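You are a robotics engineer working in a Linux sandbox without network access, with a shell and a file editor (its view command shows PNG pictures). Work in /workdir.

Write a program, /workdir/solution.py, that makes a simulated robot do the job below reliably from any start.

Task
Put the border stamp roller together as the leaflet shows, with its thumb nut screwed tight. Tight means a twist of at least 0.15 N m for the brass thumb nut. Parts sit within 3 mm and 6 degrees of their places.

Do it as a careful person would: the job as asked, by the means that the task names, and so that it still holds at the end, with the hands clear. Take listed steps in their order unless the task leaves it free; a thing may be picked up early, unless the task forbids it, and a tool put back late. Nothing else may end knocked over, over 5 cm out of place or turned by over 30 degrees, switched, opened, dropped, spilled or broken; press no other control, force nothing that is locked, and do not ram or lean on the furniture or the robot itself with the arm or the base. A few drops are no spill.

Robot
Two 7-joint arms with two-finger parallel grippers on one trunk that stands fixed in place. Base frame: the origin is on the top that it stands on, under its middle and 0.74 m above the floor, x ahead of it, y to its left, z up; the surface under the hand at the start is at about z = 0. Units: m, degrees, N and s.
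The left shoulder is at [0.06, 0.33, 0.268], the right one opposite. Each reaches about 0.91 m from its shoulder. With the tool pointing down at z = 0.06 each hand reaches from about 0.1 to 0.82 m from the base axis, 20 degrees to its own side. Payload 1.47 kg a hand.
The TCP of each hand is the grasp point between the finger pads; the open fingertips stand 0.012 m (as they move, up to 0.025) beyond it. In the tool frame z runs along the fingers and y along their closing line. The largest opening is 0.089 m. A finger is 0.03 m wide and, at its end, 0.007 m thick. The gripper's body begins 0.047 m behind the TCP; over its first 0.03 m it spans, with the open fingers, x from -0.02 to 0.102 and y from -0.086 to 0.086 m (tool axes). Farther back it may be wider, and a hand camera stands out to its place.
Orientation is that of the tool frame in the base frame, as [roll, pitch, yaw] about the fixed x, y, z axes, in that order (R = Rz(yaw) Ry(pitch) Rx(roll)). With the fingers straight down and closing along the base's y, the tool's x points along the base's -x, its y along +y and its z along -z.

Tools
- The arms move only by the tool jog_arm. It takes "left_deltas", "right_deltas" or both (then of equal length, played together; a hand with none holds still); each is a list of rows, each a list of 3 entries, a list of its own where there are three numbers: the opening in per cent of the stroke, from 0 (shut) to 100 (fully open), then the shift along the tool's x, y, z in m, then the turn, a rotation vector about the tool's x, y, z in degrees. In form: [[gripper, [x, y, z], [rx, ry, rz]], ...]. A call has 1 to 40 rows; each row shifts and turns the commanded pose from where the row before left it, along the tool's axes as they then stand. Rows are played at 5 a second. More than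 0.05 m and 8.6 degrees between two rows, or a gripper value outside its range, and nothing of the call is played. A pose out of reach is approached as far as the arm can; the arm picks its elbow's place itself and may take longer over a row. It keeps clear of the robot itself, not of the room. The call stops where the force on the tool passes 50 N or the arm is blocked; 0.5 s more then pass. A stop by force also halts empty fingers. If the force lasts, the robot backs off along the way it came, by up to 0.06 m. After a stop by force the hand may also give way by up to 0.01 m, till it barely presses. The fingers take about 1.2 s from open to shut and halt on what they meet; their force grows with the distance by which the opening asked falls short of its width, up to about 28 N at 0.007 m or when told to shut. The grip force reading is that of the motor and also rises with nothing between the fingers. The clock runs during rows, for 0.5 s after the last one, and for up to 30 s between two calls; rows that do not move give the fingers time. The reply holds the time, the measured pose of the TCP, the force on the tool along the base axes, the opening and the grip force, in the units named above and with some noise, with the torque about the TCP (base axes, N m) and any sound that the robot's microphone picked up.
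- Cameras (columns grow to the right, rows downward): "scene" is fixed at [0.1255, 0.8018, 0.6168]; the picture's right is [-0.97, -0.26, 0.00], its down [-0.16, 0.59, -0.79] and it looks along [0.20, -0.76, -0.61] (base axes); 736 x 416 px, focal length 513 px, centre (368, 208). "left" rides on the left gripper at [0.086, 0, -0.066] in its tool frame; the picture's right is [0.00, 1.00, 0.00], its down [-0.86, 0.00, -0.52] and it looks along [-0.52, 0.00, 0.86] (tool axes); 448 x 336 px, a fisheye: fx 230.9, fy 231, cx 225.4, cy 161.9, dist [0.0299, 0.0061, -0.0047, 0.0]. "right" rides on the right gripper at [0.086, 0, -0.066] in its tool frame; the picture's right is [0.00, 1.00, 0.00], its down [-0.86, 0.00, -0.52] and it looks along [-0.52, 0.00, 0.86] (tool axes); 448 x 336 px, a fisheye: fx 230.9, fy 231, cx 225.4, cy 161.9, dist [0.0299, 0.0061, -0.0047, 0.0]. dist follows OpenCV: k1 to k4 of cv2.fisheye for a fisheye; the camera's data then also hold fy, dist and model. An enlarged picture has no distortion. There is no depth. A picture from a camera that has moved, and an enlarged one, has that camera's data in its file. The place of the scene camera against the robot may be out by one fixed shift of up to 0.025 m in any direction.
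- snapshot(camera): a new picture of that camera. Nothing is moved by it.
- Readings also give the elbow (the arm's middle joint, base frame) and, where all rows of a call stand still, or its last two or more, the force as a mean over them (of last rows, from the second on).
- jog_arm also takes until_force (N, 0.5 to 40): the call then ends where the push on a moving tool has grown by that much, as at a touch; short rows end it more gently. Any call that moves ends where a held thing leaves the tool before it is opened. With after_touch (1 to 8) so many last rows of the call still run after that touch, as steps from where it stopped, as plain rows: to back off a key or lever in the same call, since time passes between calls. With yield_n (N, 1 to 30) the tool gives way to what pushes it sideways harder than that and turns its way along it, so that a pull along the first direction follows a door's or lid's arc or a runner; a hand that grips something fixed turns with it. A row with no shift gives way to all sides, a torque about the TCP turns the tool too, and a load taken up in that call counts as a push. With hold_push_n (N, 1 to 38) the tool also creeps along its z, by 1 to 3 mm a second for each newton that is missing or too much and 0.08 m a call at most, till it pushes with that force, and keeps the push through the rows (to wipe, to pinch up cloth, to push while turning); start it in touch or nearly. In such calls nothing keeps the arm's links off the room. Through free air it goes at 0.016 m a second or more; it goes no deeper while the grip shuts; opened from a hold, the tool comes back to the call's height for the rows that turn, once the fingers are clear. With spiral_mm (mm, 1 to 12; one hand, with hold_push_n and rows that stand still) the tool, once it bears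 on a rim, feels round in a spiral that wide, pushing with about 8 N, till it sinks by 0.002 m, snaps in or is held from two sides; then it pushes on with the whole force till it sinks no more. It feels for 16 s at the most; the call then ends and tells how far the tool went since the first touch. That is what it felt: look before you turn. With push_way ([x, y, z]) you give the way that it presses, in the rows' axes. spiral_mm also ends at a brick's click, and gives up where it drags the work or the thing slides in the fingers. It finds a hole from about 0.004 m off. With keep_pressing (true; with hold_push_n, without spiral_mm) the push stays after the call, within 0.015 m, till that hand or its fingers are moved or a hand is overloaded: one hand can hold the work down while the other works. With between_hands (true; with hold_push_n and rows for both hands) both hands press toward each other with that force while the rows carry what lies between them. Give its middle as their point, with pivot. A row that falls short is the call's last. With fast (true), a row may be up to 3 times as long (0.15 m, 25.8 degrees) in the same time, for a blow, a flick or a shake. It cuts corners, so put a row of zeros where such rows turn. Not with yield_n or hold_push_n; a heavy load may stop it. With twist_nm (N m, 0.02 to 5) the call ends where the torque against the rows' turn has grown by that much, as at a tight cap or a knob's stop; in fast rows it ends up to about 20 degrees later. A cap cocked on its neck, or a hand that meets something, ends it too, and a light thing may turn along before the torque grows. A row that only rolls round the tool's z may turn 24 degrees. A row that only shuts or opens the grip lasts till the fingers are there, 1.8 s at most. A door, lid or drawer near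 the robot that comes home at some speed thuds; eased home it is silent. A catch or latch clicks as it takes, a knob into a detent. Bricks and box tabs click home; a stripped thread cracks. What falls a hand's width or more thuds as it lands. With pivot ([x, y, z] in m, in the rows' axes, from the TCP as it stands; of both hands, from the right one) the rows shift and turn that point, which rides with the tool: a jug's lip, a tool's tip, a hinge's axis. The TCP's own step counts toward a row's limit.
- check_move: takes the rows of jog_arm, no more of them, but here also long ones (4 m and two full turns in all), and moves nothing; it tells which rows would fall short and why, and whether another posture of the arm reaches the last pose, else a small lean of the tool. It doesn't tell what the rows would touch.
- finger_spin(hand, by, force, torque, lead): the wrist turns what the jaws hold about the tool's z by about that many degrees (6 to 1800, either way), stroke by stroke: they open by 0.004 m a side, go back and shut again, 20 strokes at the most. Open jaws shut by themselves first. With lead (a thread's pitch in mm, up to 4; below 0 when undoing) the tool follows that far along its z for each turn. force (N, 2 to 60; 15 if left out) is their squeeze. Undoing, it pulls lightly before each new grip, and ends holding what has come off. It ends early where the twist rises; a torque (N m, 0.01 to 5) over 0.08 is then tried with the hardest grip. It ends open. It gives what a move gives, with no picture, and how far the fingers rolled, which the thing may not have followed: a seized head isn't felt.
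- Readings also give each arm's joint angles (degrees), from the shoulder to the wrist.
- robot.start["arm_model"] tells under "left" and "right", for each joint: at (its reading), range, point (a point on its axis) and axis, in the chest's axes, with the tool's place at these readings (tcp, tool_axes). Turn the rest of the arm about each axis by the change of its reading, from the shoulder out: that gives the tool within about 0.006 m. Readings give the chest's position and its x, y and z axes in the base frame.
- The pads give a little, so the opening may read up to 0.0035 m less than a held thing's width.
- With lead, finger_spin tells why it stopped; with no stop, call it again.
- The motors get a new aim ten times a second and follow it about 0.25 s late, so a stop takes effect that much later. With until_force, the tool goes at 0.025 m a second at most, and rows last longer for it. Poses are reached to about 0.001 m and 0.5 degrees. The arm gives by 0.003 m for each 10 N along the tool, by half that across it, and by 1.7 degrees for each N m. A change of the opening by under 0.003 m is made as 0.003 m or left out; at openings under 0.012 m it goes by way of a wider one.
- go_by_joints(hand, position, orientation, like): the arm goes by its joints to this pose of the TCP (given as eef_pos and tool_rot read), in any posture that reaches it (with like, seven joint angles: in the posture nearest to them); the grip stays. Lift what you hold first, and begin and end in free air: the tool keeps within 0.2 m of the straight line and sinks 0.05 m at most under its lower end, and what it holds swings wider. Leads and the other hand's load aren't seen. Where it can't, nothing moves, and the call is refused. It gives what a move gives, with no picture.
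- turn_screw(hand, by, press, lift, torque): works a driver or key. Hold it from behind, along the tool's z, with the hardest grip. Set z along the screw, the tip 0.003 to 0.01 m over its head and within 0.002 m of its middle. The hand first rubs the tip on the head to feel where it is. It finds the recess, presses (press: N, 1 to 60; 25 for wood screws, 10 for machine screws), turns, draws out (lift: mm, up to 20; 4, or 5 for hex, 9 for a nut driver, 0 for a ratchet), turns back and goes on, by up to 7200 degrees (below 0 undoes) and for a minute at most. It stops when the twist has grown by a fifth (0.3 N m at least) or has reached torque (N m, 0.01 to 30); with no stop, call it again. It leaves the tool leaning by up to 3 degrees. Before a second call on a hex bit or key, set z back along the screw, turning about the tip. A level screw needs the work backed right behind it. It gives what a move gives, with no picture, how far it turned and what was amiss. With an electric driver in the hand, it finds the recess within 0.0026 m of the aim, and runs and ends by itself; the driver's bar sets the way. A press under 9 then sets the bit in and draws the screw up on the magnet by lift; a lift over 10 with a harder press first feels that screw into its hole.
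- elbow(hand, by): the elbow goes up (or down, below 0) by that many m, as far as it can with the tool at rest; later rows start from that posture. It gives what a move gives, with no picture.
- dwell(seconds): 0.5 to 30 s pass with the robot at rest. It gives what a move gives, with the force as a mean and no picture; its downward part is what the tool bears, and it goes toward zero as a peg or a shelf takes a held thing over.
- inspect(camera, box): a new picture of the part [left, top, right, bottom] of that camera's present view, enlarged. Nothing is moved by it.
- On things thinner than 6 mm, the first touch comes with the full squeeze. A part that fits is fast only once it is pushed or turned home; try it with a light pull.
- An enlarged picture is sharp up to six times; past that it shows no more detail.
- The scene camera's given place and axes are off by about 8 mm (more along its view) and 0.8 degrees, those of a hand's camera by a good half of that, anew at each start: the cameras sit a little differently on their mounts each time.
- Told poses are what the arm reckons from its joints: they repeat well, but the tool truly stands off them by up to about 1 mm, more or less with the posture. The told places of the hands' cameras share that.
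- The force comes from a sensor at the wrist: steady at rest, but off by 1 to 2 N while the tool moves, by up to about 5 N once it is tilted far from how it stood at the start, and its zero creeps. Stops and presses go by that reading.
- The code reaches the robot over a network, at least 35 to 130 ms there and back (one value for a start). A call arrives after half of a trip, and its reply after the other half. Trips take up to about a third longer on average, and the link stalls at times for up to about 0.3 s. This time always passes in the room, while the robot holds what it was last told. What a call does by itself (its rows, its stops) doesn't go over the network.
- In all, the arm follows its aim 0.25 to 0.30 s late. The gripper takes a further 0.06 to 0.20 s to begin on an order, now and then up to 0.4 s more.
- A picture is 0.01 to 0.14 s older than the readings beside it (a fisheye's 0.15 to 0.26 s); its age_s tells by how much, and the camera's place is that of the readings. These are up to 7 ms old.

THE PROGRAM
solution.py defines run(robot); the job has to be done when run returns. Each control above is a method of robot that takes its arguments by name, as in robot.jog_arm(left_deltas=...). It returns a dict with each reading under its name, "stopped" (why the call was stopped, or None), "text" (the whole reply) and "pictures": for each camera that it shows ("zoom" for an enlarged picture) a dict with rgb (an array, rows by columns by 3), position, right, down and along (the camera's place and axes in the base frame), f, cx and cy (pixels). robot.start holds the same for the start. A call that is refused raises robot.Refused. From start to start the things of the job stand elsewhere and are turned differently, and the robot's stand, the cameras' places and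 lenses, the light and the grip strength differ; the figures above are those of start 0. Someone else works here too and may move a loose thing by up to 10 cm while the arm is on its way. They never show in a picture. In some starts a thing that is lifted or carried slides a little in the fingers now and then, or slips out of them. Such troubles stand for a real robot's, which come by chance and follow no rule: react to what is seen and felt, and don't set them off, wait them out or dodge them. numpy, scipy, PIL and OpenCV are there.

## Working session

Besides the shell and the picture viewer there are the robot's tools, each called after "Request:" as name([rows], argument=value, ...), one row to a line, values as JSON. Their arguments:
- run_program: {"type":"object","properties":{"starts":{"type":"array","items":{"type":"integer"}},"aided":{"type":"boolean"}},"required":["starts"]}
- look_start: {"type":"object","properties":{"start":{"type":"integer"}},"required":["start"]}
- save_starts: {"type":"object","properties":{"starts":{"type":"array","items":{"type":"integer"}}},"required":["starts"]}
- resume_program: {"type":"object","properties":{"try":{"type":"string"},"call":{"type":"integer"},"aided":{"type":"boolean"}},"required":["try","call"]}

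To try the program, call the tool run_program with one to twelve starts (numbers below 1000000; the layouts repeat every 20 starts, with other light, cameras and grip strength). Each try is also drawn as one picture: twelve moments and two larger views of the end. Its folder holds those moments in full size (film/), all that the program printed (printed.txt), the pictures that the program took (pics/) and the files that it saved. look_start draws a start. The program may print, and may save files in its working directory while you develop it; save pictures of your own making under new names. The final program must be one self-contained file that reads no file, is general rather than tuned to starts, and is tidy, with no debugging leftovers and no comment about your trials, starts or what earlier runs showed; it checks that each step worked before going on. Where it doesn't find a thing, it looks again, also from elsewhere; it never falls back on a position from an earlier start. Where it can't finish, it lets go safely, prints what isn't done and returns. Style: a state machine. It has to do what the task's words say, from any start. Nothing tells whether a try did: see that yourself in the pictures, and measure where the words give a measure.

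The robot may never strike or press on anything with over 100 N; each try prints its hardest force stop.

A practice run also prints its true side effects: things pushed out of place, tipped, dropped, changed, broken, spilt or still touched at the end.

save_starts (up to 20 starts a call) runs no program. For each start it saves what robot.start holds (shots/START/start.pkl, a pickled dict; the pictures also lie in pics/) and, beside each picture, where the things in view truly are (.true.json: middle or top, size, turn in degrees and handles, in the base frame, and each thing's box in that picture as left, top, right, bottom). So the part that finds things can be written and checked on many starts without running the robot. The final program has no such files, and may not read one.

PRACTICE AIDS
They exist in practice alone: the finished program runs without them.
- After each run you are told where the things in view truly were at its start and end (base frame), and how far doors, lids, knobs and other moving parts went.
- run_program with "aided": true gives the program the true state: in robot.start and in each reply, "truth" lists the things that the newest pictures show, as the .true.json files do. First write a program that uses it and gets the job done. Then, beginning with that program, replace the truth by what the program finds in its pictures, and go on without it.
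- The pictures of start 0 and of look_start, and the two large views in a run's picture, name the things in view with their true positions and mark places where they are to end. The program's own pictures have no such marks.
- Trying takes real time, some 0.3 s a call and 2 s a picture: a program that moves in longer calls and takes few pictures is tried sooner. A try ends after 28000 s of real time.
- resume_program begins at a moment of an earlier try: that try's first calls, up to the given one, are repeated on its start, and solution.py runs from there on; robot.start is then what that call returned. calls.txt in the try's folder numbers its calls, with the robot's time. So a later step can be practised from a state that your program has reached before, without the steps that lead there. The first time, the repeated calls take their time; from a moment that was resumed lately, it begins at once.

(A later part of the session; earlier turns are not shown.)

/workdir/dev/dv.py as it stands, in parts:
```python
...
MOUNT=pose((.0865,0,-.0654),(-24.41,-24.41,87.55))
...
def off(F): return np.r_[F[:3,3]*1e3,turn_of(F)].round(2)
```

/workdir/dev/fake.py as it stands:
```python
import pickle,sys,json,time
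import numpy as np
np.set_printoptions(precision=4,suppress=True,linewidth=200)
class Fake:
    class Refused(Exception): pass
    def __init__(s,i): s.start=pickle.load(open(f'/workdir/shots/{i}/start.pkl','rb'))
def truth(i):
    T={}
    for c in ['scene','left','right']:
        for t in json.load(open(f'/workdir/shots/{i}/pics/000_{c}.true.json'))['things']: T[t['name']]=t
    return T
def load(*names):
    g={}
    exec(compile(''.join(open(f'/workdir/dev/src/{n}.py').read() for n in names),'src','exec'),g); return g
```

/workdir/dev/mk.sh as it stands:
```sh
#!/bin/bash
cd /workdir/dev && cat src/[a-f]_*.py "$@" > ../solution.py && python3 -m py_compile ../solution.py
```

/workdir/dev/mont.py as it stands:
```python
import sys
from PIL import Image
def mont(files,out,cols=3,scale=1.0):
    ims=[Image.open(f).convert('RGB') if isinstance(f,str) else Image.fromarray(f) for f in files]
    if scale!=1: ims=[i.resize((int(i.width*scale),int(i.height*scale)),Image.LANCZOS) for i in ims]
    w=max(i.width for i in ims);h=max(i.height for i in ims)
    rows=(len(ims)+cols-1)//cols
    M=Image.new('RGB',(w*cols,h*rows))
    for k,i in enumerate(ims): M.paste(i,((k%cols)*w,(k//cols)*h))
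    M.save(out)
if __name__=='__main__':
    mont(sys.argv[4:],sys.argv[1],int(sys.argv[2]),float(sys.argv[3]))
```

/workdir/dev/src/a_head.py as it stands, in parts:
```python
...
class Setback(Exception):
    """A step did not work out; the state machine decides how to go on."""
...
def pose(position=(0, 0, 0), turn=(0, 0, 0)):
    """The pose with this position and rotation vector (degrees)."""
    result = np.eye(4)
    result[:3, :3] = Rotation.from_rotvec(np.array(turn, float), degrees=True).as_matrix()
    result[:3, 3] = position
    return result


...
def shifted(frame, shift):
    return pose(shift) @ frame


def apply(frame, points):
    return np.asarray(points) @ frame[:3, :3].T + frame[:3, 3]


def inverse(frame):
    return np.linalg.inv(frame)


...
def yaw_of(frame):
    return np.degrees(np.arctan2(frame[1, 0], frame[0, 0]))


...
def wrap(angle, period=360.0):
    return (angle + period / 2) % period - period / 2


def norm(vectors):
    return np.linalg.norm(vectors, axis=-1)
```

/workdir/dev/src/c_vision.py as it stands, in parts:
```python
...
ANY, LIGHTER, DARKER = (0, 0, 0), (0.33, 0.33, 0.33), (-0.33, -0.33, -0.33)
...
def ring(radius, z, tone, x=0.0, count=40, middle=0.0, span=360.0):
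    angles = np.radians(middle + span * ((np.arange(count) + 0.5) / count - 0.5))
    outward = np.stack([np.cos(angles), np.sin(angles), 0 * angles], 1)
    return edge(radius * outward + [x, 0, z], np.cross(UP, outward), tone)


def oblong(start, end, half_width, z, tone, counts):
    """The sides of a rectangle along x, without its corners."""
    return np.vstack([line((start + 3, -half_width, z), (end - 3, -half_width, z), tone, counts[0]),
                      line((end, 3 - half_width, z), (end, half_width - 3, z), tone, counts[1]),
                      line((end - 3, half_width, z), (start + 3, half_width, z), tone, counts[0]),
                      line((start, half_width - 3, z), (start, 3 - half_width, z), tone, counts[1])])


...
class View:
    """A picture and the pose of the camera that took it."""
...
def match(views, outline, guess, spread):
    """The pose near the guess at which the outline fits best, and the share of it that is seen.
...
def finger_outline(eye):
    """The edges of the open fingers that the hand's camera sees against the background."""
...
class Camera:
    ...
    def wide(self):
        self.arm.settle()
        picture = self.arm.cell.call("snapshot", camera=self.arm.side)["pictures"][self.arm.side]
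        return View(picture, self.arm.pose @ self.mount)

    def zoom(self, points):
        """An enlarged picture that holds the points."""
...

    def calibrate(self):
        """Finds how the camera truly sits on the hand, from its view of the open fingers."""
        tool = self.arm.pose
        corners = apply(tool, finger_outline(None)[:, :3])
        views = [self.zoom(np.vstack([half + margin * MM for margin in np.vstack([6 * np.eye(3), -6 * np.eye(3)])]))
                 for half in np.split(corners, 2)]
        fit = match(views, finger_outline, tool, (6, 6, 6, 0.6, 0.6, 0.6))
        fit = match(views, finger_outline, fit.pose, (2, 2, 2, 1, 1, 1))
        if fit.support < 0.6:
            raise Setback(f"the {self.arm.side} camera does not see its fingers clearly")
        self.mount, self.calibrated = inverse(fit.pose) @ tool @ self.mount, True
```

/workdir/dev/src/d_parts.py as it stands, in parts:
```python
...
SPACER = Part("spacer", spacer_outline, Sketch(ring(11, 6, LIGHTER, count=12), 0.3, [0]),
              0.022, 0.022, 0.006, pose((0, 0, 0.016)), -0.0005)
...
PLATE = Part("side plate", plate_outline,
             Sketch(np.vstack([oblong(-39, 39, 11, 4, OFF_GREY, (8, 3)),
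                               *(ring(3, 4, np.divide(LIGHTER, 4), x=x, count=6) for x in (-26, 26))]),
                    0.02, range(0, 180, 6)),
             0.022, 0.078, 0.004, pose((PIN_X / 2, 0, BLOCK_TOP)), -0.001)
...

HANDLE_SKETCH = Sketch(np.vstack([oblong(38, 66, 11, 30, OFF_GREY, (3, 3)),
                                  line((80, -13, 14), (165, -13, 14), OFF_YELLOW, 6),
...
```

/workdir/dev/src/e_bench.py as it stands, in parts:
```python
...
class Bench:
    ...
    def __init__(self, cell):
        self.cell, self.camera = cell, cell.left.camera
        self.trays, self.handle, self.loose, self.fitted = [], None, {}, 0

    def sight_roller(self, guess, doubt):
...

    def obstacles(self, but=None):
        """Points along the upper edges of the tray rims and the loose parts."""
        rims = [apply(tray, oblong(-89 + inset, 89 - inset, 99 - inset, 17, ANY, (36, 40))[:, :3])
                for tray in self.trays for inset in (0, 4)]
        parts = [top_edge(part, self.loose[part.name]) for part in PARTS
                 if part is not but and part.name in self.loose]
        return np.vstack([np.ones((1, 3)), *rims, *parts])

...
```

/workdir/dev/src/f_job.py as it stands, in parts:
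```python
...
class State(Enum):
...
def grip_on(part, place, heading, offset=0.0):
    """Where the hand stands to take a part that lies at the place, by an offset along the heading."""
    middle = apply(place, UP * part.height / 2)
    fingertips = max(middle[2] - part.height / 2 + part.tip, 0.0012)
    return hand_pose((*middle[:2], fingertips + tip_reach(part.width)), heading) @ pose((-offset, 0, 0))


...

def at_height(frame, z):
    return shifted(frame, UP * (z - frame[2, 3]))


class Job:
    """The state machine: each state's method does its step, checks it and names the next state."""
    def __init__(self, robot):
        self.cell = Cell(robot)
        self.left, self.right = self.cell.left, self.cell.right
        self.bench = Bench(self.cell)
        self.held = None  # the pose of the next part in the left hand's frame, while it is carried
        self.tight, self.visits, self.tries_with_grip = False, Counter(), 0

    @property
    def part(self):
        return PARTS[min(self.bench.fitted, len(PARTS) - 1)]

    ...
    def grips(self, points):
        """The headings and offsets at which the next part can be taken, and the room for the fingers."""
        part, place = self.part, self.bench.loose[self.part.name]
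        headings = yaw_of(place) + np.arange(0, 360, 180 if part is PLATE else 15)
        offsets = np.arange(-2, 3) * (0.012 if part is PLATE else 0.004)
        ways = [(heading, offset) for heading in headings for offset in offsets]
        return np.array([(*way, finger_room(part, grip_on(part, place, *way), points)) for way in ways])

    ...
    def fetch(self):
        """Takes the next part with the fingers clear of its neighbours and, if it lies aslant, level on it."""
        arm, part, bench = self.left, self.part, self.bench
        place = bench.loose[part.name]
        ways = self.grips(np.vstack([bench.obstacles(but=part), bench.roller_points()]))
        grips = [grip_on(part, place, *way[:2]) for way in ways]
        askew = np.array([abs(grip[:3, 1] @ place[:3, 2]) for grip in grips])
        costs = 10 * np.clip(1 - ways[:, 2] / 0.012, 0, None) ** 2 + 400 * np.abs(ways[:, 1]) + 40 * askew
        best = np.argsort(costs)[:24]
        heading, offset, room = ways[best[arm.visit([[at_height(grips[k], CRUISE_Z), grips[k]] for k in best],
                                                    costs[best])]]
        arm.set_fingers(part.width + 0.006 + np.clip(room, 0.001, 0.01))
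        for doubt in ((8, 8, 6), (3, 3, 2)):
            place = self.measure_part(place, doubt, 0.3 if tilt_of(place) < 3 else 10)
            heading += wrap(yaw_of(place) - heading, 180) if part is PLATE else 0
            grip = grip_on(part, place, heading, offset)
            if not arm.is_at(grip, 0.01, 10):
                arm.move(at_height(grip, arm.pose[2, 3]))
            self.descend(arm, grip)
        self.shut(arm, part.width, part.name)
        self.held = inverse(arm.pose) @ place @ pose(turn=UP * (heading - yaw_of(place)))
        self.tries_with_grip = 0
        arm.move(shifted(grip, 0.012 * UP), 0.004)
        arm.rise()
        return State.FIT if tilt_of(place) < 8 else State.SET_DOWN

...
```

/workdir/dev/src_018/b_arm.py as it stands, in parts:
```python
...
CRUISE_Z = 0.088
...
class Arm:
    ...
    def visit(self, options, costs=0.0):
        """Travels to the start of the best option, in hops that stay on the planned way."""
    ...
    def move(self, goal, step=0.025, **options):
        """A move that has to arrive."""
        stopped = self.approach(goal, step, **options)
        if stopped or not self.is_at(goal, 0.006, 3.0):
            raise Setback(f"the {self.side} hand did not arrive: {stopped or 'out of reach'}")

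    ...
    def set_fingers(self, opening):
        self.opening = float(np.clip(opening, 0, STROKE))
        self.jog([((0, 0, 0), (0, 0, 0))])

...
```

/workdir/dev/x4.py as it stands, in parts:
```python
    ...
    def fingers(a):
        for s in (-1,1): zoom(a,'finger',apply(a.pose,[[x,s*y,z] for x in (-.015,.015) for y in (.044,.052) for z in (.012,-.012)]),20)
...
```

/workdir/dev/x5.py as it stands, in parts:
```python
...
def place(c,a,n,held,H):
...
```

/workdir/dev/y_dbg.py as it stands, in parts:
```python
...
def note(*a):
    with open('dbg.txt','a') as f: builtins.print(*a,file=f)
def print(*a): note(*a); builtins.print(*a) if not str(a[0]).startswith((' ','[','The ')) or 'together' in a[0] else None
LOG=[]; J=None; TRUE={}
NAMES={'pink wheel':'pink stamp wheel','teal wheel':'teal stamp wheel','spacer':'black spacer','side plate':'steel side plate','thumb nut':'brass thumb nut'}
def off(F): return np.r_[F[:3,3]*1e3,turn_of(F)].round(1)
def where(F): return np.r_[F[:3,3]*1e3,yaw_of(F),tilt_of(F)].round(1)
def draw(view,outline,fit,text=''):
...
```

```bash
cd /workdir; head -32 runs/019_start50/dbg.txt | cut -c1-150; echo; grep -n "FETCH fitted=3" runs/019_start52/dbg.txt | head -2; sed -n '/FETCH fitted=3/,$p' runs/019_start52/dbg.txt | head -34 | cut -c1-180; grep -B6 -A8 "no proper" runs/019_start51/dbg.txt | cut -c1-180
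```

```text
[0] PREPARE fitted=0
    v1 fingers 0.47 at [272.3  79.2 354.3 180.    0.2] d [-3.2 -0.7  5.6  0. ] 
    v2 fingers 0.49 at [272.3  79.3 354.2 179.9   0.3] d [-0.   0.   0.2  0. ] 
Prepare: the left camera does not see its fingers clearly.
[8] RECOVER fitted=0
[11] PREPARE fitted=0
    v3 fingers 0.51 at [ 302.  -101.4  314.3  165.     0.2] d [-2.4 -0.7  5.6  0. ] 
    v4 fingers 0.52 at [ 302.1 -101.4  314.   164.9    0.3] d [-0.   0.   0.3  0. ] 
Prepare: the left camera does not see its fingers clearly.
[17] RECOVER fitted=0
[20] PREPARE fitted=0
    v5 fingers 0.48 at [ 362.7  279.4  324.9 -160.1    0.2] d [-2.4 -0.9  5.5  0. ] 
    v6 fingers 0.50 at [ 362.7  279.5  324.6 -160.2    0.3] d [-0.   0.   0.3  0.1] 
Prepare: the left camera does not see its fingers clearly.
[29] RECOVER fitted=0
[32] PREPARE fitted=0
    v7 fingers 0.40 at [ 218.   121.8  253.8 -179.8    0.1] d [ 1.8  2.7  5.7 -0.1] 
    v8 fingers 0.39 at [218.2 121.9 252.8 179.7   0.3] d [-0.2  0.1  1.   0.5] 
Prepare: the left camera does not see its fingers clearly.
[37] RECOVER fitted=0
[40] PREPARE fitted=0
    v9 fingers 0.48 at [ 272.7   79.1  355.6 -179.8    0.2] d [-2.  -0.8  4.7  0. ] 
    v10 fingers 0.48 at [ 272.7   79.1  355.5 -179.9    0.3] d [-0.   0.   0.1  0. ] 
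Prepare: the left camera does not see its fingers clearly.
[44] RECOVER fitted=0
[47] PREPARE fitted=0
    v11 fingers 0.49 at [ 302.1 -101.2  315.   164.9    0.1] d [-2.3 -0.4  5.1  0. ] 
    v12 fingers 0.49 at [ 302.1 -101.1  314.9  164.8    0.4] d [-0.   0.   0.1  0.1] 
Prepare: the left camera does not see its fingers clearly.
[53] RECOVER fitted=0
[56] PREPARE fitted=0
    v13 fingers 0.49 at [ 362.8  279.   324.8 -160.1    0.1] d [-2.3 -1.1  5.1  0. ] 

111:[268] FETCH fitted=3
126:[303] FETCH fitted=3
[268] FETCH fitted=3
    v67 side plate 1.00 at [ 296.9 -115.8   14.7   85.6    0. ] d [0.7 1.4 0.3 0. ]  true [ 297. -116.   14.] -94.0 0
      [282] left jog_arm 10 {'until_force': 4.0} [ 296.8 -116.    39.2  -94.4    0.1] F [-0.2 -0.1  0. ] Tz 0.01 w 37.6  
    v68 side plate 1.00 at [ 296.8 -116.3   14.7   85.6    0. ] d [-0.5  0.1 -0.   0. ]  true [ 297. -116.   14.] -94.0 0
      [286] left jog_arm 1 {} [ 296.7 -115.9   39.2  -94.4    0.1] F [-0.1  0.   0.6] Tz 0.01 w 22.0  
[289] FIT fitted=3
      [291] left go_by_joints 0 {} [295.8 -49.9  92.7 -26.5   1.1] F [ 0.1  0.9 -0.8] Tz 0.02 w 0.0 stopped (left hand): the held thing left the tool; the commanded pose  
Fit: stopped (left hand): the held thing left the tool; the commanded pose is now the measured one.
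[291] RECOVER fitted=3
[294] SURVEY fitted=3
    v69 roller 0.74 at [241.5 178.9   0.2 -60.2   0. ] d [-1.  -0.  -0.3 -0.2] 
    v70 side plate 0.15 at [250.9 164.6   6.   97.    0. ] d [ 4.6  7.1 -2.   7. ]  true [313. -66.   6.] -46.0 0
    v71 side plate 0.19 at [251.1 163.5   8.5  95.8   7.3] d [3.5 6.9 0.5 6. ]  true [313. -66.   6.] -46.0 0
    v72 side plate 0.91 at [313.7 -66.7   6.4 134.1   0. ] d [ 5.2  1.5 -1.6  8.1]  true [313. -66.   6.] -46.0 0
    v73 thumb nut 0.96 at [ 215.4 -144.7    6.9    3.     0. ] d [ 1.4 -2.7 -1.1  3. ]  true [ 215. -145.    6.] -94.0 0
[303] FETCH fitted=3
    v74 side plate 1.00 at [312.5 -66.7   6.7 134.2   0. ] d [0.9 0.9 0.3 0.1]  true [313. -66.   6.] -46.0 0
      [319] left jog_arm 12 {'until_force': 4.0} [312.5 -66.9  38.5 -45.9   0.2] F [0.  0.  0.1] Tz 0.0 w 31.6 stopped in row 12 (left hand): the force on the tool changed by as mu
Fetch: something is in the way of the left fingers.
[319] RECOVER fitted=3
[323] SURVEY fitted=3
    v75 roller 0.75 at [241.1 178.7   0.3 -60.2   0. ] d [-1.1 -0.4 -0.2 -0.2] 
    v76 side plate 0.20 at [254.5 164.5   9.4  87.3   0. ] d [ 4.5  3.5  1.4 -2.7]  true [313. -67.   6.] -46.0 0
    v77 side plate 0.20 at [248.9 160.2   5.6  92.8  19.1] d [ 0.2  9.1 -2.4  1.4]  true [313. -67.   6.] -46.0 0
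    v78 side plate 0.89 at [313.4 -67.    6.9 134.1   0. ] d [ 4.  -0.1 -1.1  2.1]  true [313. -67.   6.] -46.0 0
    v79 thumb nut 0.96 at [ 215.1 -145.2    7.     2.9    0. ] d [ 1.1 -3.2 -1.   2.9]  true [ 215. -145.    6.] -94.0 0
[332] FETCH fitted=3
    v80 side plate 1.00 at [312.7 -67.    6.6 134.    0. ] d [ 0.5  0.5 -0.3 -0. ]  true [313. -67.   6.] -46.0 0
      [347] left jog_arm 12 {'until_force': 4.0} [312.7 -67.   37.6 -45.9   0.2] F [ 0.  -0.2  0. ] Tz 0.01 w 32.0 stopped in row 12 (left hand): the force on the tool changed by a
Fetch: something is in the way of the left fingers.
[347] RECOVER fitted=3
[352] SURVEY fitted=3
    v81 roller 0.75 at [241.6 179.4   0.4 -60.1   0. ] d [-1.4  0.4 -0.1 -0.1] 
    v82 side plate 0.19 at [255.7 165.2   8.1  86.5   0. ] d [ 5.2  2.3  0.1 -3.5]  true [314. -68.   6.] -46.0 0
    v72 thumb nut 0.94 at [ 239.5 -169.5    6.1   -3.6    0. ] d [ 1.5 -3.5 -1.9 -3.6]  true [ 240. -170.    6.] -56.0 0
[342] FETCH fitted=3
    v73 side plate 0.99 at [199.6  97.8   0.3  89.6   0. ] d [-1.  -0.  -0.6 -0. ]  true [200.  98.   0.] 90.0 0
      [355] left jog_arm 13 {'until_force': 4.0} [199.1  98.   26.8 -90.1   0.1] F [-0.2 -0.2  0.5] Tz -0.01 w 38.0  
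    v74 side plate 0.98 at [199.7  97.6   0.3  89.6   0. ] d [-0.1 -0.1  0.1 -0. ]  true [200.  98.   0.] 90.0 0
      [359] left jog_arm 1 {} [200.4  96.5  28.3 -90.6   0.2] F [-0.5  0.   4.4] Tz -0.01 w 0.0  
Fetch: the left hand has no proper hold of the side plate.
[359] RECOVER fitted=3
[364] SURVEY fitted=3
    v75 roller 0.77 at [258.6 201.6   0.2 -64.6   0. ] d [ 0.2 -5.9 -0.3  3.4] 
    v76 side plate 0.98 at [187.1  98.7   0.9  89.4   0. ] d [ 0.7 -1.1 -7.1 -0.6]  true [188.  98.   0.] 89.0 0
    v77 thumb nut 0.94 at [ 239.1 -170.     6.5   -3.6    0. ] d [ 1.1 -4.  -1.5 -3.6]  true [ 240. -170.    6.] -56.0 0
[370] FETCH fitted=3
    v78 side plate 1.00 at [187.7  98.1   0.3  89.4   0. ] d [-0.6 -0.6 -0.7  0. ]  true [188.  98.   0.] 89.0 0
      [386] left jog_arm 13 {'until_force': 4.0} [187.6  98.2  25.2 -90.9   0.3] F [-0.3  0.   1.1] Tz -0.01 w 37.6  
```

```bash
cd /workdir/dev; ls ../runs/019_start50/pics | head -20; python3 mont.py a.png 4 0.7 ../runs/019_start50/v00{1,3,5,7}.jpg ../runs/019_start50/v01{7,8}.jpg
```

```text
000_left.json
000_left.png
000_right.json
000_right.png
000_scene.json
000_scene.png
009_zoom.json
009_zoom.png
010_zoom.json
010_zoom.png
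020_zoom.json
020_zoom.png
021_zoom.json
021_zoom.png
033_zoom.json
033_zoom.png
034_zoom.json
034_zoom.png
043_zoom.json
043_zoom.png
```

View /workdir/dev/a.png

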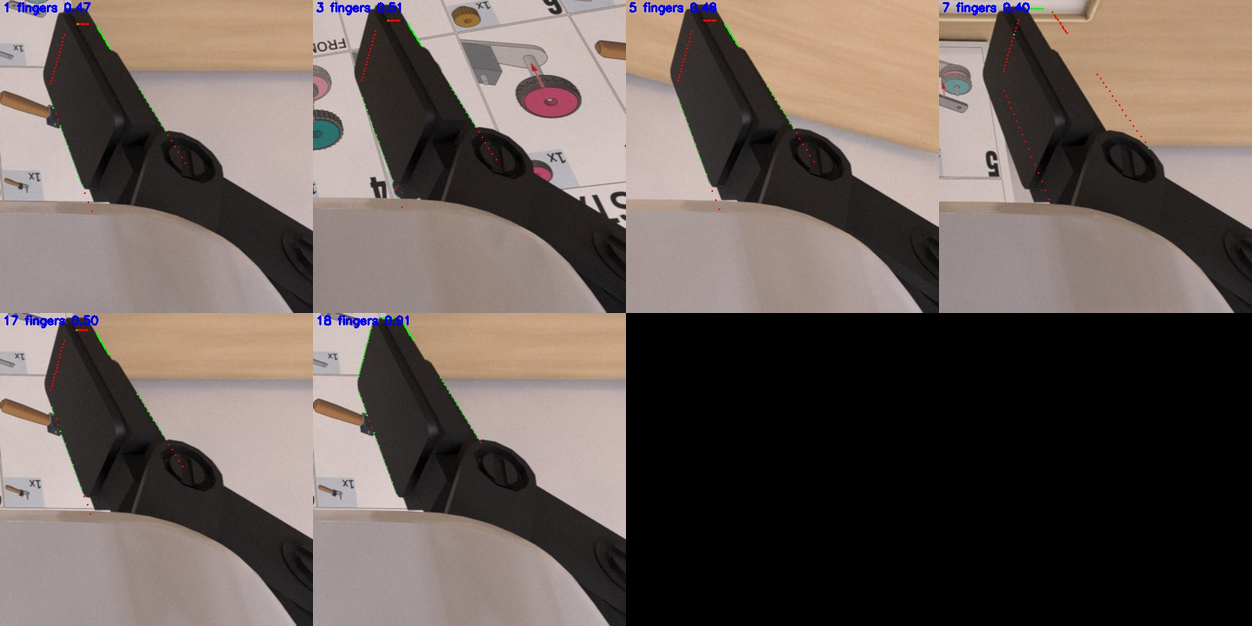

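```bash
cd /workdir; grep "fingers" runs/019_start50/dbg.txt | tail -2; grep -h "v1 fingers" runs/01[6-9]*/dbg.txt | sed 's/at .*] d/d/'; cat dev/dv.py; ls shots | wc -l; ls -d runs/*/ | wc -l; cat runs/019_start50/pics/000_left.json
```

```text
    v17 fingers 0.50 at [ 272.2   79.2  353.1 -179.9    0.3] d [-2.1 -0.8  6.9  0. ] 
    v18 fingers 0.91 at [ 272.3   79.2  347.6 -179.9    0.3] d [0.  0.  5.5 0. ] 
    v1 fingers 0.98 d [ 1.9 -1.1  5.8 -0.1] 
    v1 fingers 0.97 d [ 3.2  1.1  2.4 -0.3] 
    v1 fingers 0.97 d [-1.  -5.1  4.1 -0.3] 
    v1 fingers 0.98 d [-2.2  1.1  1.3 -0.1] 
    v1 fingers 0.99 d [-1.9 -3.9  4.3  0.3] 
    v1 fingers 0.92 d [ 6.5 -7.1  1.  -0.2] 
    v1 fingers 0.99 d [ 0.9 -4.1 -1.2  0.2] 
    v1 fingers 0.99 d [ 2.7 -0.6  0.   0.1] 
    v1 fingers 0.37 d [2.3 2.6 6.9 0.1] 
    v1 fingers 0.47 d [-3.2 -0.7  5.6  0. ] 
    v1 fingers 0.99 d [-7.9  0.8  6.8 -0.2] 
    v1 fingers 0.97 d [ 2.9 -3.2 -5.8  0. ] 
    v1 fingers 0.97 d [-0.3  0.1 -5.  -0.1] 
from fake import *
import cv2
from mont import mont
globals().update(G:=load('a_head','b_arm','c_vision','d_parts'))
def cam_pose(pic):
    T=np.eye(4); T[:3,:3]=Rotation.from_matrix(np.array([pic['right'],pic['down'],pic['along']]).T).as_matrix(); T[:3,3]=pic['position']; return T
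MOUNT=pose((.0865,0,-.0654),(-24.41,-24.41,87.55))
def draw(view,outline,fit,scale=1,text=''):
    im=cv2.resize(view.lens['rgb'],None,fx=scale,fy=scale,interpolation=cv2.INTER_CUBIC)
    e=outline(apply(inverse(fit.pose),view.camera[:3,3])); p,n=view.trace(e,fit.pose[None]); m,ok=view.edge_offsets(p[0],n[0],e[:,6:],3)
    for q,mm,o in zip(p[0],m,ok):
        if abs(q).max()<5000: cv2.circle(im,tuple(((q+.5)*scale-.5).round().astype(int)),1,(0,255,0) if o and abs(mm)<1 else (255,0,0),-1)
    cv2.putText(im,f'{text} {fit.support:.2f}',(4,16),0,.55,(0,0,255),2)
    return im
def calib(ds):
    tool=ds[0]['pose']; views=[View(d['pic'],tool@MOUNT) for d in ds]
    fit=match(views,finger_outline,tool,(6,6,6,.6,.6,.6)); fit=match(views,finger_outline,fit.pose,(2,2,2,1,1,1))
    return inverse(fit.pose)@tool@MOUNT,fit,views
def off(F): return np.r_[F[:3,3]*1e3,turn_of(F)].round(2)
20
51
{"position": [0.2792, 0.1384, 0.4108], "right": [0.001, 1.0, 0.0], "down": [0.8554, -0.0009, 0.518], "along": [0.518, -0.0005, -0.8554], "f": 230.9, "cx": 225.4, "cy": 161.9, "fy": 231.0, "dist": [0.0299, 0.0061, -0.0047, 0.0], "model": "fisheye", "age_s": 0.214}
```

```bash
cd /workdir/dev; cat > t30.py <<'E'
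from dv import *
import glob,json,time,pickle
from PIL import Image
seen={}
for d in sorted(glob.glob('/workdir/runs/*_start*')):
    s=int(d.split('start')[1])
    try: p=json.load(open(d+'/pics/000_left.json')); p['rgb']=np.array(Image.open(d+'/pics/000_left.png').convert('RGB'))
    except Exception: continue
    if abs(p['along'][2]+.855)<.02: seen[s]=p
for d in glob.glob('/workdir/shots/*/start.pkl'):
    seen.setdefault(int(d.split('/')[-2]),pickle.load(open(d,'rb'))['pictures']['left'])
print(len(seen))
out=[]
for s,p in sorted(seen.items()):
    v=View(p,MOUNT); t=time.time()
    f=match([v],finger_outline,np.eye(4),(14,14,14,.5,.5,.5))
    g=match([v],finger_outline,f.pose,(4,4,4,.5,.5,.5))
    print(s,round(f.support,2),off(f.pose)[:3].round(1),round(g.support,2),off(g.pose)[:3].round(1), end=' | ' if s%2==0 else '\n')
E
python3 t30.py
```

```text
54
0 0.98 [-0.6  2.2  3.3] 0.98 [-0.6  2.3  3.3] | 1 0.95 [ 4.2 -4.7  5.2] 0.96 [ 4.2 -4.8  5.2]
2 0.95 [ 1.3  1.4 -7.7] 0.95 [ 1.3  1.4 -7.7] | 3 0.92 [ 5.2 -0.2 -2.2] 0.91 [ 5.2 -0.2 -2.2]
4 0.94 [3.4 1.1 1.3] 0.95 [3.4 1.1 1.3] | 5 0.98 [ 1.4  3.6 -0.5] 0.98 [ 1.4  3.6 -0.5]
6 0.99 [-2.7  0.9  4.5] 0.99 [-2.7  0.9  4.5] | 7 0.89 [-5.6 -0.1  4.1] 0.93 [-5.6 -0.   4. ]
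8 0.96 [-0.8  0.6 -0.1] 0.96 [-0.8  0.6 -0.1] | 9 0.99 [ 3.1 -2.6  1.7] 0.99 [ 3.1 -2.6  1.7]
10 0.97 [ 0.5 -0.9  4.1] 0.97 [ 0.5 -0.9  4. ] | 11 0.93 [-0.3 -0.4 -5.1] 0.93 [-0.3 -0.4 -5.1]
12 1.0 [ 5.8 -3.3 -2. ] 1.0 [ 5.8 -3.3 -2. ] | 13 0.95 [-4.2  4.3  1.8] 0.96 [-4.2  4.3  1.8]
14 0.99 [-1.8 -3.8  0.2] 0.99 [-1.8 -3.8  0.2] | 15 0.97 [-6.9 -1.   0.8] 0.97 [-6.9 -1.   0.8]
16 0.93 [-1.2 -1.4  9.2] 0.95 [-1.2 -1.3  9. ] | 17 0.96 [ 1.9 -3.8  0.2] 0.97 [ 1.9 -3.9  0.2]
18 0.99 [-1.2  1.5  6.7] 0.99 [-1.2  1.5  6.7] | 19 0.99 [ 0.1  5.2 -0.5] 0.99 [ 0.1  5.2 -0.5]
20 0.98 [1.1 1.6 2.7] 0.99 [1.1 1.6 2.7] | 21 0.98 [-0.4 -1.2 -8.2] 0.98 [-0.4 -1.2 -8.2]
22 0.88 [ 4.   0.2 -1.3] 0.9 [ 4.   0.1 -1.4] | 23 0.95 [-0.8 -0.9  4. ] 0.95 [-0.8 -0.9  4. ]
24 0.98 [-5.5 -0.9 -1.1] 0.99 [-5.5 -0.8 -1.1] | 25 0.98 [-1.8  0.5  8.6] 0.98 [-1.8  0.6  8.7]
26 0.99 [ 7.4  1.6 -0.9] 0.99 [ 7.4  1.6 -0.9] | 27 0.9 [0.8 8.2 2.4] 0.89 [0.8 8.2 2.5]
28 0.97 [-2.3 -0.8  5. ] 0.98 [-2.3 -0.8  5.1] | 29 0.99 [ 8.6  4.5 -7.6] 0.99 [ 8.6  4.5 -7.6]
30 0.98 [ 1.8 -3.5 -2.3] 0.98 [ 1.8 -3.4 -2.3] | 31 0.97 [0.4 4.7 4.4] 0.97 [0.4 4.6 4.4]
32 0.99 [-7.3  1.5  7.6] 0.99 [-7.3  1.5  7.6] | 33 0.98 [-1.4  2.6 -0.1] 0.98 [-1.4  2.6 -0.1]
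34 0.99 [ 1.6 -0.8  0.5] 0.99 [ 1.6 -0.8  0.6] | 35 1.0 [0.9 0.2 0.4] 1.0 [0.9 0.2 0.4]
36 0.99 [ 0.  -0.3  6.4] 0.99 [ 0.  -0.3  6.4] | 37 0.98 [-4.4  0.8 -1.8] 0.99 [-4.3  0.8 -1.8]
38 0.98 [-4.7 -0.7  5.4] 0.98 [-4.7 -0.7  5.4] | 39 0.97 [5.  3.5 2.9] 0.97 [5.  3.5 2.9]
40 0.98 [ 0.1 -0.3 -4.1] 0.98 [ 0.1 -0.3 -4.1] | 41 0.98 [ 1.7 -1.6  5.6] 0.98 [ 1.7 -1.6  5.6]
42 0.96 [3.6 1.6 2. ] 0.97 [3.6 1.6 2. ] | 43 0.92 [-0.6 -4.5  4.1] 0.93 [-0.6 -4.5  4.2]
44 0.98 [-2.1  1.1  1.2] 0.98 [-2.1  1.1  1.2] | 45 0.94 [-1.4 -3.6  4.2] 0.95 [-1.4 -3.6  4.2]
46 0.98 [ 6.2 -6.6  0.6] 0.98 [ 6.2 -6.6  0.6] | 47 0.98 [ 1.9 -4.1 -1.3] 0.98 [ 1.9 -4.1 -1.3]
48 0.98 [ 2.5 -0.9 -0.3] 0.98 [ 2.5 -0.9 -0.3] | 49 0.96 [-0.7 -0.5 11.9] 0.96 [-0.6 -0.5 11.9]
50 0.94 [-2.7 -0.2 12.6] 0.93 [-2.7 -0.2 12.7] | 51 0.92 [-8.   0.4  6.9] 0.92 [-8.   0.4  6.9]
52 0.98 [ 3.8 -3.1 -5.6] 0.98 [ 3.8 -3.1 -5.6] | 53 0.98 [-0.  -1.4 -5. ] 0.98 [-0.  -1.4 -5. ]
```

```bash
cd /workdir/dev; python3 - <<'E'
import pickle,glob
from mont import mont
L=pickle.load(open('/workdir/runs/019_start52/log.pkl','rb'))
w=sorted(glob.glob('/workdir/runs/019_start52/pics/*_left.png'))
mont([L[i-1]['pic']['rgb'] for i in (72,74,67)]+[w[-1]]+[L[i-1]['pic']['rgb'] for i in (len(L),)],'a.png',3,0.95)
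E
```

```text
(no output)
```

View /workdir/dev/a.png

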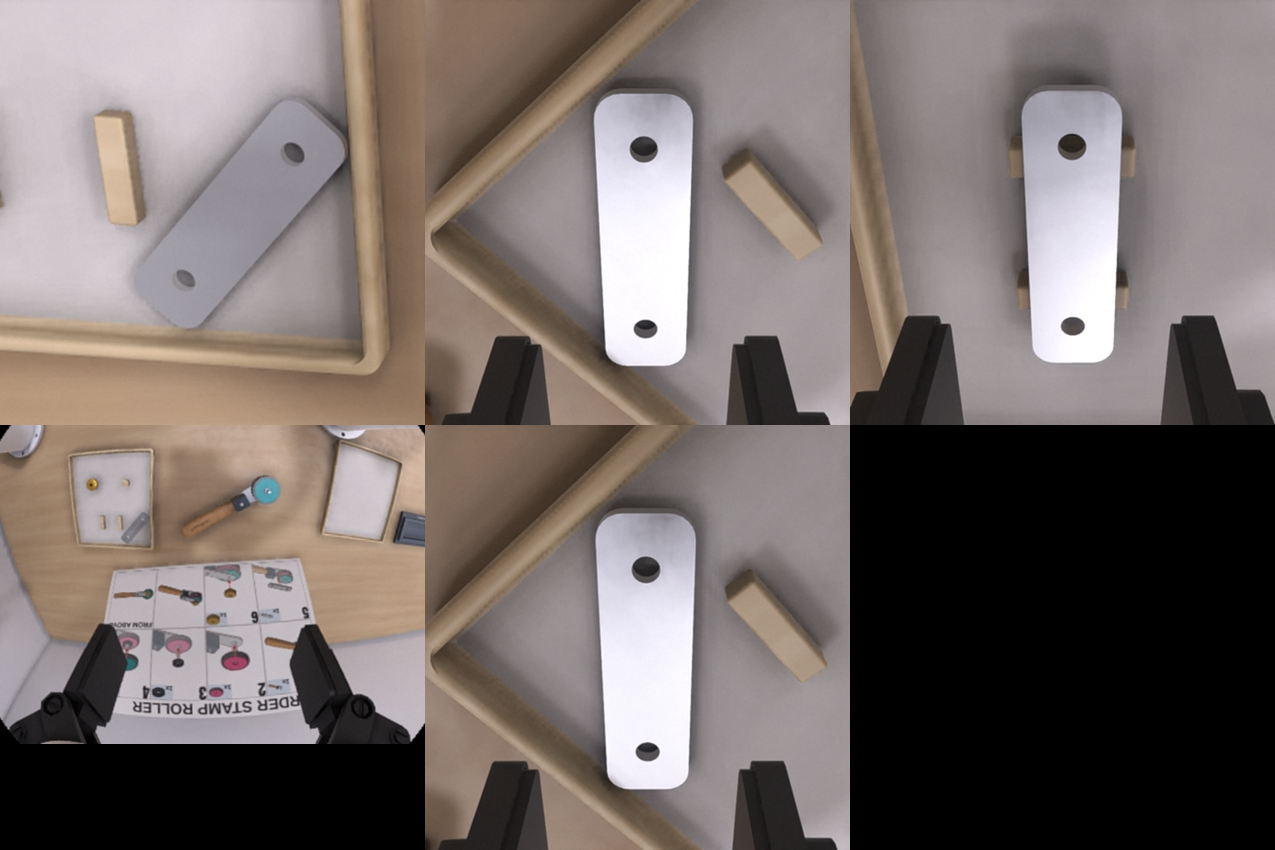

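```bash
cd /workdir/dev; cat > ed.py <<'E'
def sub(path, old, new, count=1):
    path=path if '.' in path else __import__('glob').glob(f'/workdir/dev/src/{path}_*.py')[0]
    s=open(path).read(); assert old in s, (path, old); open(path,'w').write(s.replace(old,new,count))
def between(path, start, end, new):
    path=path if '.' in path else __import__('glob').glob(f'/workdir/dev/src/{path}_*.py')[0]
    s=open(path).read(); i=s.index(start); j=s.index(end,i) if end else len(s); open(path,'w').write(s[:i]+new+s[j:])
E
python3 - <<'E'
from ed import *
between('c','    def calibrate(self):',None,'''    def calibrate(self):
        """Finds how the camera truly sits on the hand, from its view of the open fingers."""
        tool = self.arm.pose
        fit = match([self.wide()], finger_outline, tool, (14, 14, 14, 0.5, 0.5, 0.5))
        margins = np.vstack([np.eye(3), -np.eye(3)])[:, None] * 0.004
        views = [self.zoom(np.vstack(finger + margins))
                 for finger in np.split(apply(fit.pose, finger_outline(None)[:, :3]), 2)]
        fit = match(views, finger_outline, fit.pose, (2, 2, 2, 1, 1, 1))
        if fit.support < 0.7:
            raise Setback(f"the {self.arm.side} camera does not see its fingers clearly")
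        self.mount, self.calibrated = inverse(fit.pose) @ tool @ self.mount, True
''')
sub('d','''HANDLE_SKETCH =''','''# The tops of the peg and the two bars on which these parts lie in their tray, in the parts' frames.
RESTS = {SPACER.name: ring(7, 0, ANY, count=12),
         PLATE.name: np.vstack([oblong(x - 4, x + 4, 15, 0, ANY, (2, 8)) for x in (-18, 18)])}

HANDLE_SKETCH =''')
sub('e','''        self.trays, self.handle, self.loose, self.fitted = [], None, {}, 0
''','''        self.trays, self.rests, self.handle, self.loose, self.fitted = [], {}, None, {}, 0
''')
sub('e','''    def obstacles(self, but=None):
        """Points along the upper edges of the tray rims and the loose parts."""''','''    def note_rest(self, part, place):
        """Keeps in mind what a part that was just taken lay on."""
        if part.name in RESTS and place[2, 3] > 0.011:
            self.rests.setdefault(part.name, apply(place, RESTS[part.name][:, :3]))

    def obstacles(self, but=None):
        """Points along the upper edges of the trays' rims and rests and of the loose parts."""''')
sub('e','*rims, *parts])','*rims, *parts, *self.rests.values()])')
sub('f','''    fingertips = max(middle[2] - part.height / 2 + part.tip, 0.0012)
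''','''    fingertips = middle[2] - part.height / 2 + part.tip
''')
sub('f','''def at_height(frame, z):''','''def likeness(grip, other):
    """1 for the same grip, falling to 0 as the fingers stand elsewhere."""
    miss = inverse(grip) @ other
    return np.exp(-(norm(miss[:2, 3]) / 0.005) ** 2 - (wrap(yaw_of(miss), 180) / 20) ** 2)


def at_height(frame, z):''')
sub('f','''        offsets = np.arange(-2, 3) * (0.012 if part is PLATE else 0.004)
''','''        offsets = 0.004 * (np.arange(-7, 8) if part is PLATE else np.arange(-2, 3))
''')
between('f','        askew = np.array','        for doubt in ((8','''        costs = np.array([20 * np.clip(1 - room / 0.008, 0, None) ** 2 + 200 * abs(offset)
                          + 40 * abs(grip[:3, 1] @ place[:3, 2])
                          + 30 * sum(likeness(grip, failed) for failed in self.failed_grips)
                          for grip, (_, offset, room) in zip(grips, ways)])
        best = np.argsort(costs)[:24]
        choice = best[arm.visit([[at_height(grips[k], CRUISE_Z), grips[k]] for k in best], costs[best])]
        heading, offset, room = ways[choice]
        arm.set_fingers(part.width + 0.006 + np.clip(room, 0, 0.01) / (1 + len(self.failed_grips)) ** 2)
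        self.failed_grips.append(grips[choice])
''')
sub('f','''        self.tries_with_grip = 0
        arm.move(shifted''','''        self.failed_grips, self.tries_with_grip = [], 0
        bench.note_rest(part, place)
        arm.move(shifted''')
sub('f','''        self.tight, self.visits, self.tries_with_grip = False, Counter(), 0
''','''        self.failed_grips, self.tries_with_grip = [], 0
        self.tight, self.visits = False, Counter()
''')
E
cat > x_drop.py <<'E'

MOST_VISITS=60
DROPS=2
_rng=None; _n={}
def _drop(self,d,key,tag):
    _n[key]=_n.get(key,0)+1
    self.left.move(shifted(self.left.pose,d)); self.left.set_fingers(self.part.width+0.012)
    self.held=None
    raise Setback(f'TEST DROP {self.part.name} {tag}')
def rng(self):
    global _rng
    if _rng is None: _rng=np.random.default_rng(int(abs(self.bench.handle[0,3])*1e7))
    return _rng
_mh=Job.measure_held
def mh(self):
    _mh(self); key=self.part.name
    if _n.get(key,0)<DROPS and self.left.pose[2,3]>0.085:
        r=rng(self).uniform(0.002,0.04); a=rng(self).uniform(0,2*np.pi); d=np.array([r*np.cos(a),r*np.sin(a),0])
        _drop(self,d,key,(d@self.bench.handle[:3,:3]*1e3).round()[:2])
Job.measure_held=mh
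_fit=Job.fit
def fit(self):
    key=self.part.name+'t'
    if not _n.get(key):
        d=(self.bench.handle-self.left.pose)[:3,3]*[1,1,0]; d=d/norm(d)*rng(self).uniform(0.0,0.1)
        _drop(self,d,key,f'tray {norm(d)*1e3:.0f}')
    return _fit(self)
Job.fit=fit
_sv=Job.survey
def sv(self):
    self._fails=getattr(self,'_fails',0)+1
    if self._fails>5: return State.GIVE_UP
    return _sv(self)
Job.survey=sv
_sh=Job.shut
def sh(self,arm,w,name):
    _sh(self,arm,w,name)
    if name!='handle': self._fails=0
Job.shut=sh
Job.hold=lambda self: State.END
_run=run
def run(robot):
    global _rng
    _rng=None; _n.clear(); _run(robot)
def print(*a):
    note(*a)
    if str(a[0]).startswith('Not done'): builtins.print(*a)
E
./mk.sh y_dbg.py x_drop.py
```

```text
(no output)
```

Request:
run_program(starts=[54,55,56,57,58,59], aided=true)

```text
start 54: the program ran to its end; ended at 432 s after 532 calls; force stops 0; side effects: none; picture: runs/020_start54/film.png
truly, at the start (base frame, m): roller handle middle [0.34, 0.135, 0.025], turned -18.0 degrees; pink stamp wheel middle [0.344, 0.334, 0.012], turned -87.0 degrees; black spacer middle [0.304, -0.028, 0.017], turned -123.0 degrees; teal stamp wheel middle [0.26, 0.375, 0.011], turned -87.0 degrees; steel side plate middle [0.352, -0.101, 0.016], turned -123.0 degrees; brass thumb nut middle [0.266, -0.087, 0.013], turned -123.0 degrees; roller leaflet middle [0.603, 0.157, 0.133], turned -87.0 degrees; stamp wheel tray middle [0.301, 0.357, 0.008], turned -87.0 degrees; roller fittings tray middle [0.314, -0.077, 0.009], turned -123.0 degrees
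truly, at the end (base frame, m): roller handle middle [0.333, 0.118, 0.025], turned -40.0 degrees; pink stamp wheel middle [0.271, 0.17, 0.01], turned -108.0 degrees; black spacer middle [0.289, 0.054, 0.011], turned -118.0 degrees; teal stamp wheel middle [0.26, 0.375, 0.011], turned -87.0 degrees; steel side plate middle [0.352, -0.101, 0.016], turned -123.0 degrees; brass thumb nut middle [0.266, -0.087, 0.013], turned -123.0 degrees; roller fittings tray middle [0.314, -0.077, 0.009], turned -123.0 degrees; stamp wheel tray middle [0.301, 0.357, 0.008], turned -87.0 degrees; roller leaflet middle [0.603, 0.157, 0.133], turned -87.0 degrees
Not done: the spacer is not on, the teal wheel is not on, the side plate is not on, the thumb nut is not on, the thumb nut is not tight.

start 55: the program ran to its end; ended at 249 s after 256 calls; force stops 0; side effects: none; picture: runs/020_start55/film.png
truly, at the start (base frame, m): roller handle middle [0.425, 0.056, 0.025], turned -83.0 degrees; pink stamp wheel middle [0.339, 0.274, 0.012], turned -79.0 degrees; black spacer middle [0.214, -0.09, 0.017], turned -76.0 degrees; teal stamp wheel middle [0.25, 0.303, 0.011], turned -79.0 degrees; steel side plate middle [0.301, -0.104, 0.016], turned -76.0 degrees; brass thumb nut middle [0.231, -0.158, 0.013], turned -76.0 degrees; roller leaflet middle [0.569, 0.082, 0.133], turned -91.0 degrees; roller fittings tray middle [0.257, -0.115, 0.009], turned -76.0 degrees; stamp wheel tray middle [0.293, 0.291, 0.008], turned -79.0 degrees
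truly, at the end (base frame, m): roller handle middle [0.363, 0.068, 0.025], turned -65.0 degrees; pink stamp wheel middle [0.339, 0.153, 0.026], turned -36.0 degrees; black spacer middle [0.214, -0.09, 0.017], turned -76.0 degrees; teal stamp wheel middle [0.25, 0.303, 0.011], turned -79.0 degrees; steel side plate middle [0.301, -0.104, 0.016], turned -76.0 degrees; brass thumb nut middle [0.231, -0.158, 0.013], turned -76.0 degrees; stamp wheel tray middle [0.293, 0.291, 0.008], turned -79.0 degrees; roller fittings tray middle [0.257, -0.115, 0.009], turned -76.0 degrees; roller leaflet middle [0.569, 0.082, 0.133], turned -91.0 degrees
Not done: the pink wheel is not on, the spacer is not on, the teal wheel is not on, the side plate is not on, the thumb nut is not on, the thumb nut is not tight.

start 56: the program ran to its end; ended at 423 s after 387 calls; force stops 0; side effects: none; picture: runs/020_start56/film.png
truly, at the start (base frame, m): roller handle middle [0.243, 0.077, 0.025], turned -15.0 degrees; pink stamp wheel middle [0.281, 0.282, 0.012], turned -93.0 degrees; black spacer middle [0.217, -0.094, 0.017], turned -120.0 degrees; teal stamp wheel middle [0.202, 0.331, 0.011], turned -93.0 degrees; steel side plate middle [0.269, -0.164, 0.016], turned -120.0 degrees; brass thumb nut middle [0.182, -0.155, 0.013], turned -120.0 degrees; roller leaflet middle [0.566, 0.037, 0.133], turned -90.0 degrees; roller fittings tray middle [0.23, -0.142, 0.009], turned -120.0 degrees; stamp wheel tray middle [0.241, 0.309, 0.008], turned -93.0 degrees
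truly, at the end (base frame, m): roller handle middle [0.311, 0.048, 0.025], turned -50.0 degrees; pink stamp wheel middle [0.259, 0.11, 0.01], turned -122.0 degrees; black spacer middle [0.227, -0.057, 0.009], turned -139.0 degrees; teal stamp wheel middle [0.202, 0.331, 0.011], turned -93.0 degrees; steel side plate middle [0.269, -0.164, 0.016], turned -120.0 degrees; brass thumb nut middle [0.182, -0.155, 0.013], turned -120.0 degrees; roller fittings tray middle [0.23, -0.142, 0.009], turned -120.0 degrees; roller leaflet middle [0.566, 0.037, 0.133], turned -90.0 degrees; stamp wheel tray middle [0.241, 0.309, 0.008], turned -93.0 degrees
Not done: the spacer is not on, the teal wheel is not on, the side plate is not on, the thumb nut is not on, the thumb nut is not tight.

start 57: the program ran to its end; ended at 953 s after 836 calls; force stops 0; side effects: none; picture: runs/020_start57/film.png
truly, at the start (base frame, m): roller handle middle [0.282, 0.101, 0.025], turned -50.0 degrees; pink stamp wheel middle [0.406, 0.359, 0.012], turned -84.0 degrees; black spacer middle [0.212, -0.093, 0.017], turned -81.0 degrees; teal stamp wheel middle [0.32, 0.396, 0.011], turned -84.0 degrees; steel side plate middle [0.296, -0.114, 0.016], turned -81.0 degrees; brass thumb nut middle [0.223, -0.162, 0.013], turned -81.0 degrees; roller leaflet middle [0.528, 0.013, 0.133], turned -100.0 degrees; roller fittings tray middle [0.252, -0.122, 0.009], turned -81.0 degrees; stamp wheel tray middle [0.362, 0.38, 0.008], turned -84.0 degrees
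truly, at the end (base frame, m): roller handle middle [0.282, 0.097, 0.025], turned -50.0 degrees; pink stamp wheel middle [0.23, 0.159, 0.01], turned -61.0 degrees; teal stamp wheel middle [0.23, 0.159, 0.027], turned -30.0 degrees; steel side plate middle [0.246, 0.139, 0.035], turned 130.0 degrees; brass thumb nut middle [0.262, 0.197, 0.007], turned 27.0 degrees; stamp wheel tray middle [0.362, 0.38, 0.008], turned -84.0 degrees; roller leaflet middle [0.529, 0.013, 0.133], turned -100.0 degrees; roller fittings tray middle [0.252, -0.122, 0.009], turned -81.0 degrees
Not done: the thumb nut is not on, the thumb nut is not tight.

start 58: the program ran to its end; ended at 266 s after 272 calls; force stops 0; side effects: none; picture: runs/020_start58/film.png
truly, at the start (base frame, m): roller handle middle [0.368, 0.079, 0.025], turned -145.0 degrees; pink stamp wheel middle [0.342, 0.306, 0.012], turned -75.0 degrees; black spacer middle [0.328, -0.101, 0.017], turned -96.0 degrees; teal stamp wheel middle [0.251, 0.327, 0.011], turned -75.0 degrees; steel side plate middle [0.404, -0.144, 0.016], turned -96.0 degrees; brass thumb nut middle [0.32, -0.171, 0.013], turned -96.0 degrees; roller fittings tray middle [0.359, -0.139, 0.009], turned -96.0 degrees; roller leaflet middle [0.607, 0.123, 0.133], turned -87.0 degrees; stamp wheel tray middle [0.295, 0.318, 0.008], turned -75.0 degrees
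truly, at the end (base frame, m): roller handle middle [0.326, 0.083, 0.025], turned -35.0 degrees; pink stamp wheel middle [0.238, 0.138, 0.026], turned 74.0 degrees; black spacer middle [0.328, -0.101, 0.017], turned -96.0 degrees; teal stamp wheel middle [0.251, 0.327, 0.011], turned -75.0 degrees; steel side plate middle [0.404, -0.144, 0.016], turned -96.0 degrees; brass thumb nut middle [0.32, -0.171, 0.013], turned -96.0 degrees; stamp wheel tray middle [0.295, 0.318, 0.008], turned -75.0 degrees; roller fittings tray middle [0.359, -0.139, 0.009], turned -96.0 degrees; roller leaflet middle [0.607, 0.123, 0.133], turned -87.0 degrees
Not done: the pink wheel is not on, the spacer is not on, the teal wheel is not on, the side plate is not on, the thumb nut is not on, the thumb nut is not tight.

start 59: the program ran to its end; ended at 1083 s after 1146 calls; force stops 0; side effects: none; picture: runs/020_start59/film.png
truly, at the start (base frame, m): roller handle middle [0.275, 0.11, 0.025], turned -6.0 degrees; pink stamp wheel middle [0.371, 0.313, 0.012], turned -104.0 degrees; black spacer middle [0.319, -0.061, 0.017], turned -96.0 degrees; teal stamp wheel middle [0.302, 0.377, 0.011], turned -104.0 degrees; steel side plate middle [0.395, -0.105, 0.016], turned -96.0 degrees; brass thumb nut middle [0.311, -0.13, 0.013], turned -96.0 degrees; roller fittings tray middle [0.35, -0.099, 0.009], turned -96.0 degrees; roller leaflet middle [0.593, 0.086, 0.133], turned -85.0 degrees; stamp wheel tray middle [0.336, 0.348, 0.008], turned -104.0 degrees
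truly, at the end (base frame, m): roller handle middle [0.362, 0.118, 0.025], turned -50.0 degrees; pink stamp wheel middle [0.31, 0.18, 0.01], turned 117.0 degrees; teal stamp wheel middle [0.31, 0.18, 0.028], turned 39.0 degrees; steel side plate middle [0.333, 0.18, 0.034], turned -52.0 degrees; brass thumb nut middle [0.311, -0.13, 0.013], turned -96.0 degrees; iron type holder middle [0.34, 0.59, 0.011], turned -90.0 degrees; stamp wheel tray middle [0.336, 0.348, 0.008], turned -104.0 degrees
Not done: the side plate is not on, the thumb nut is not on, the thumb nut is not tight.
```

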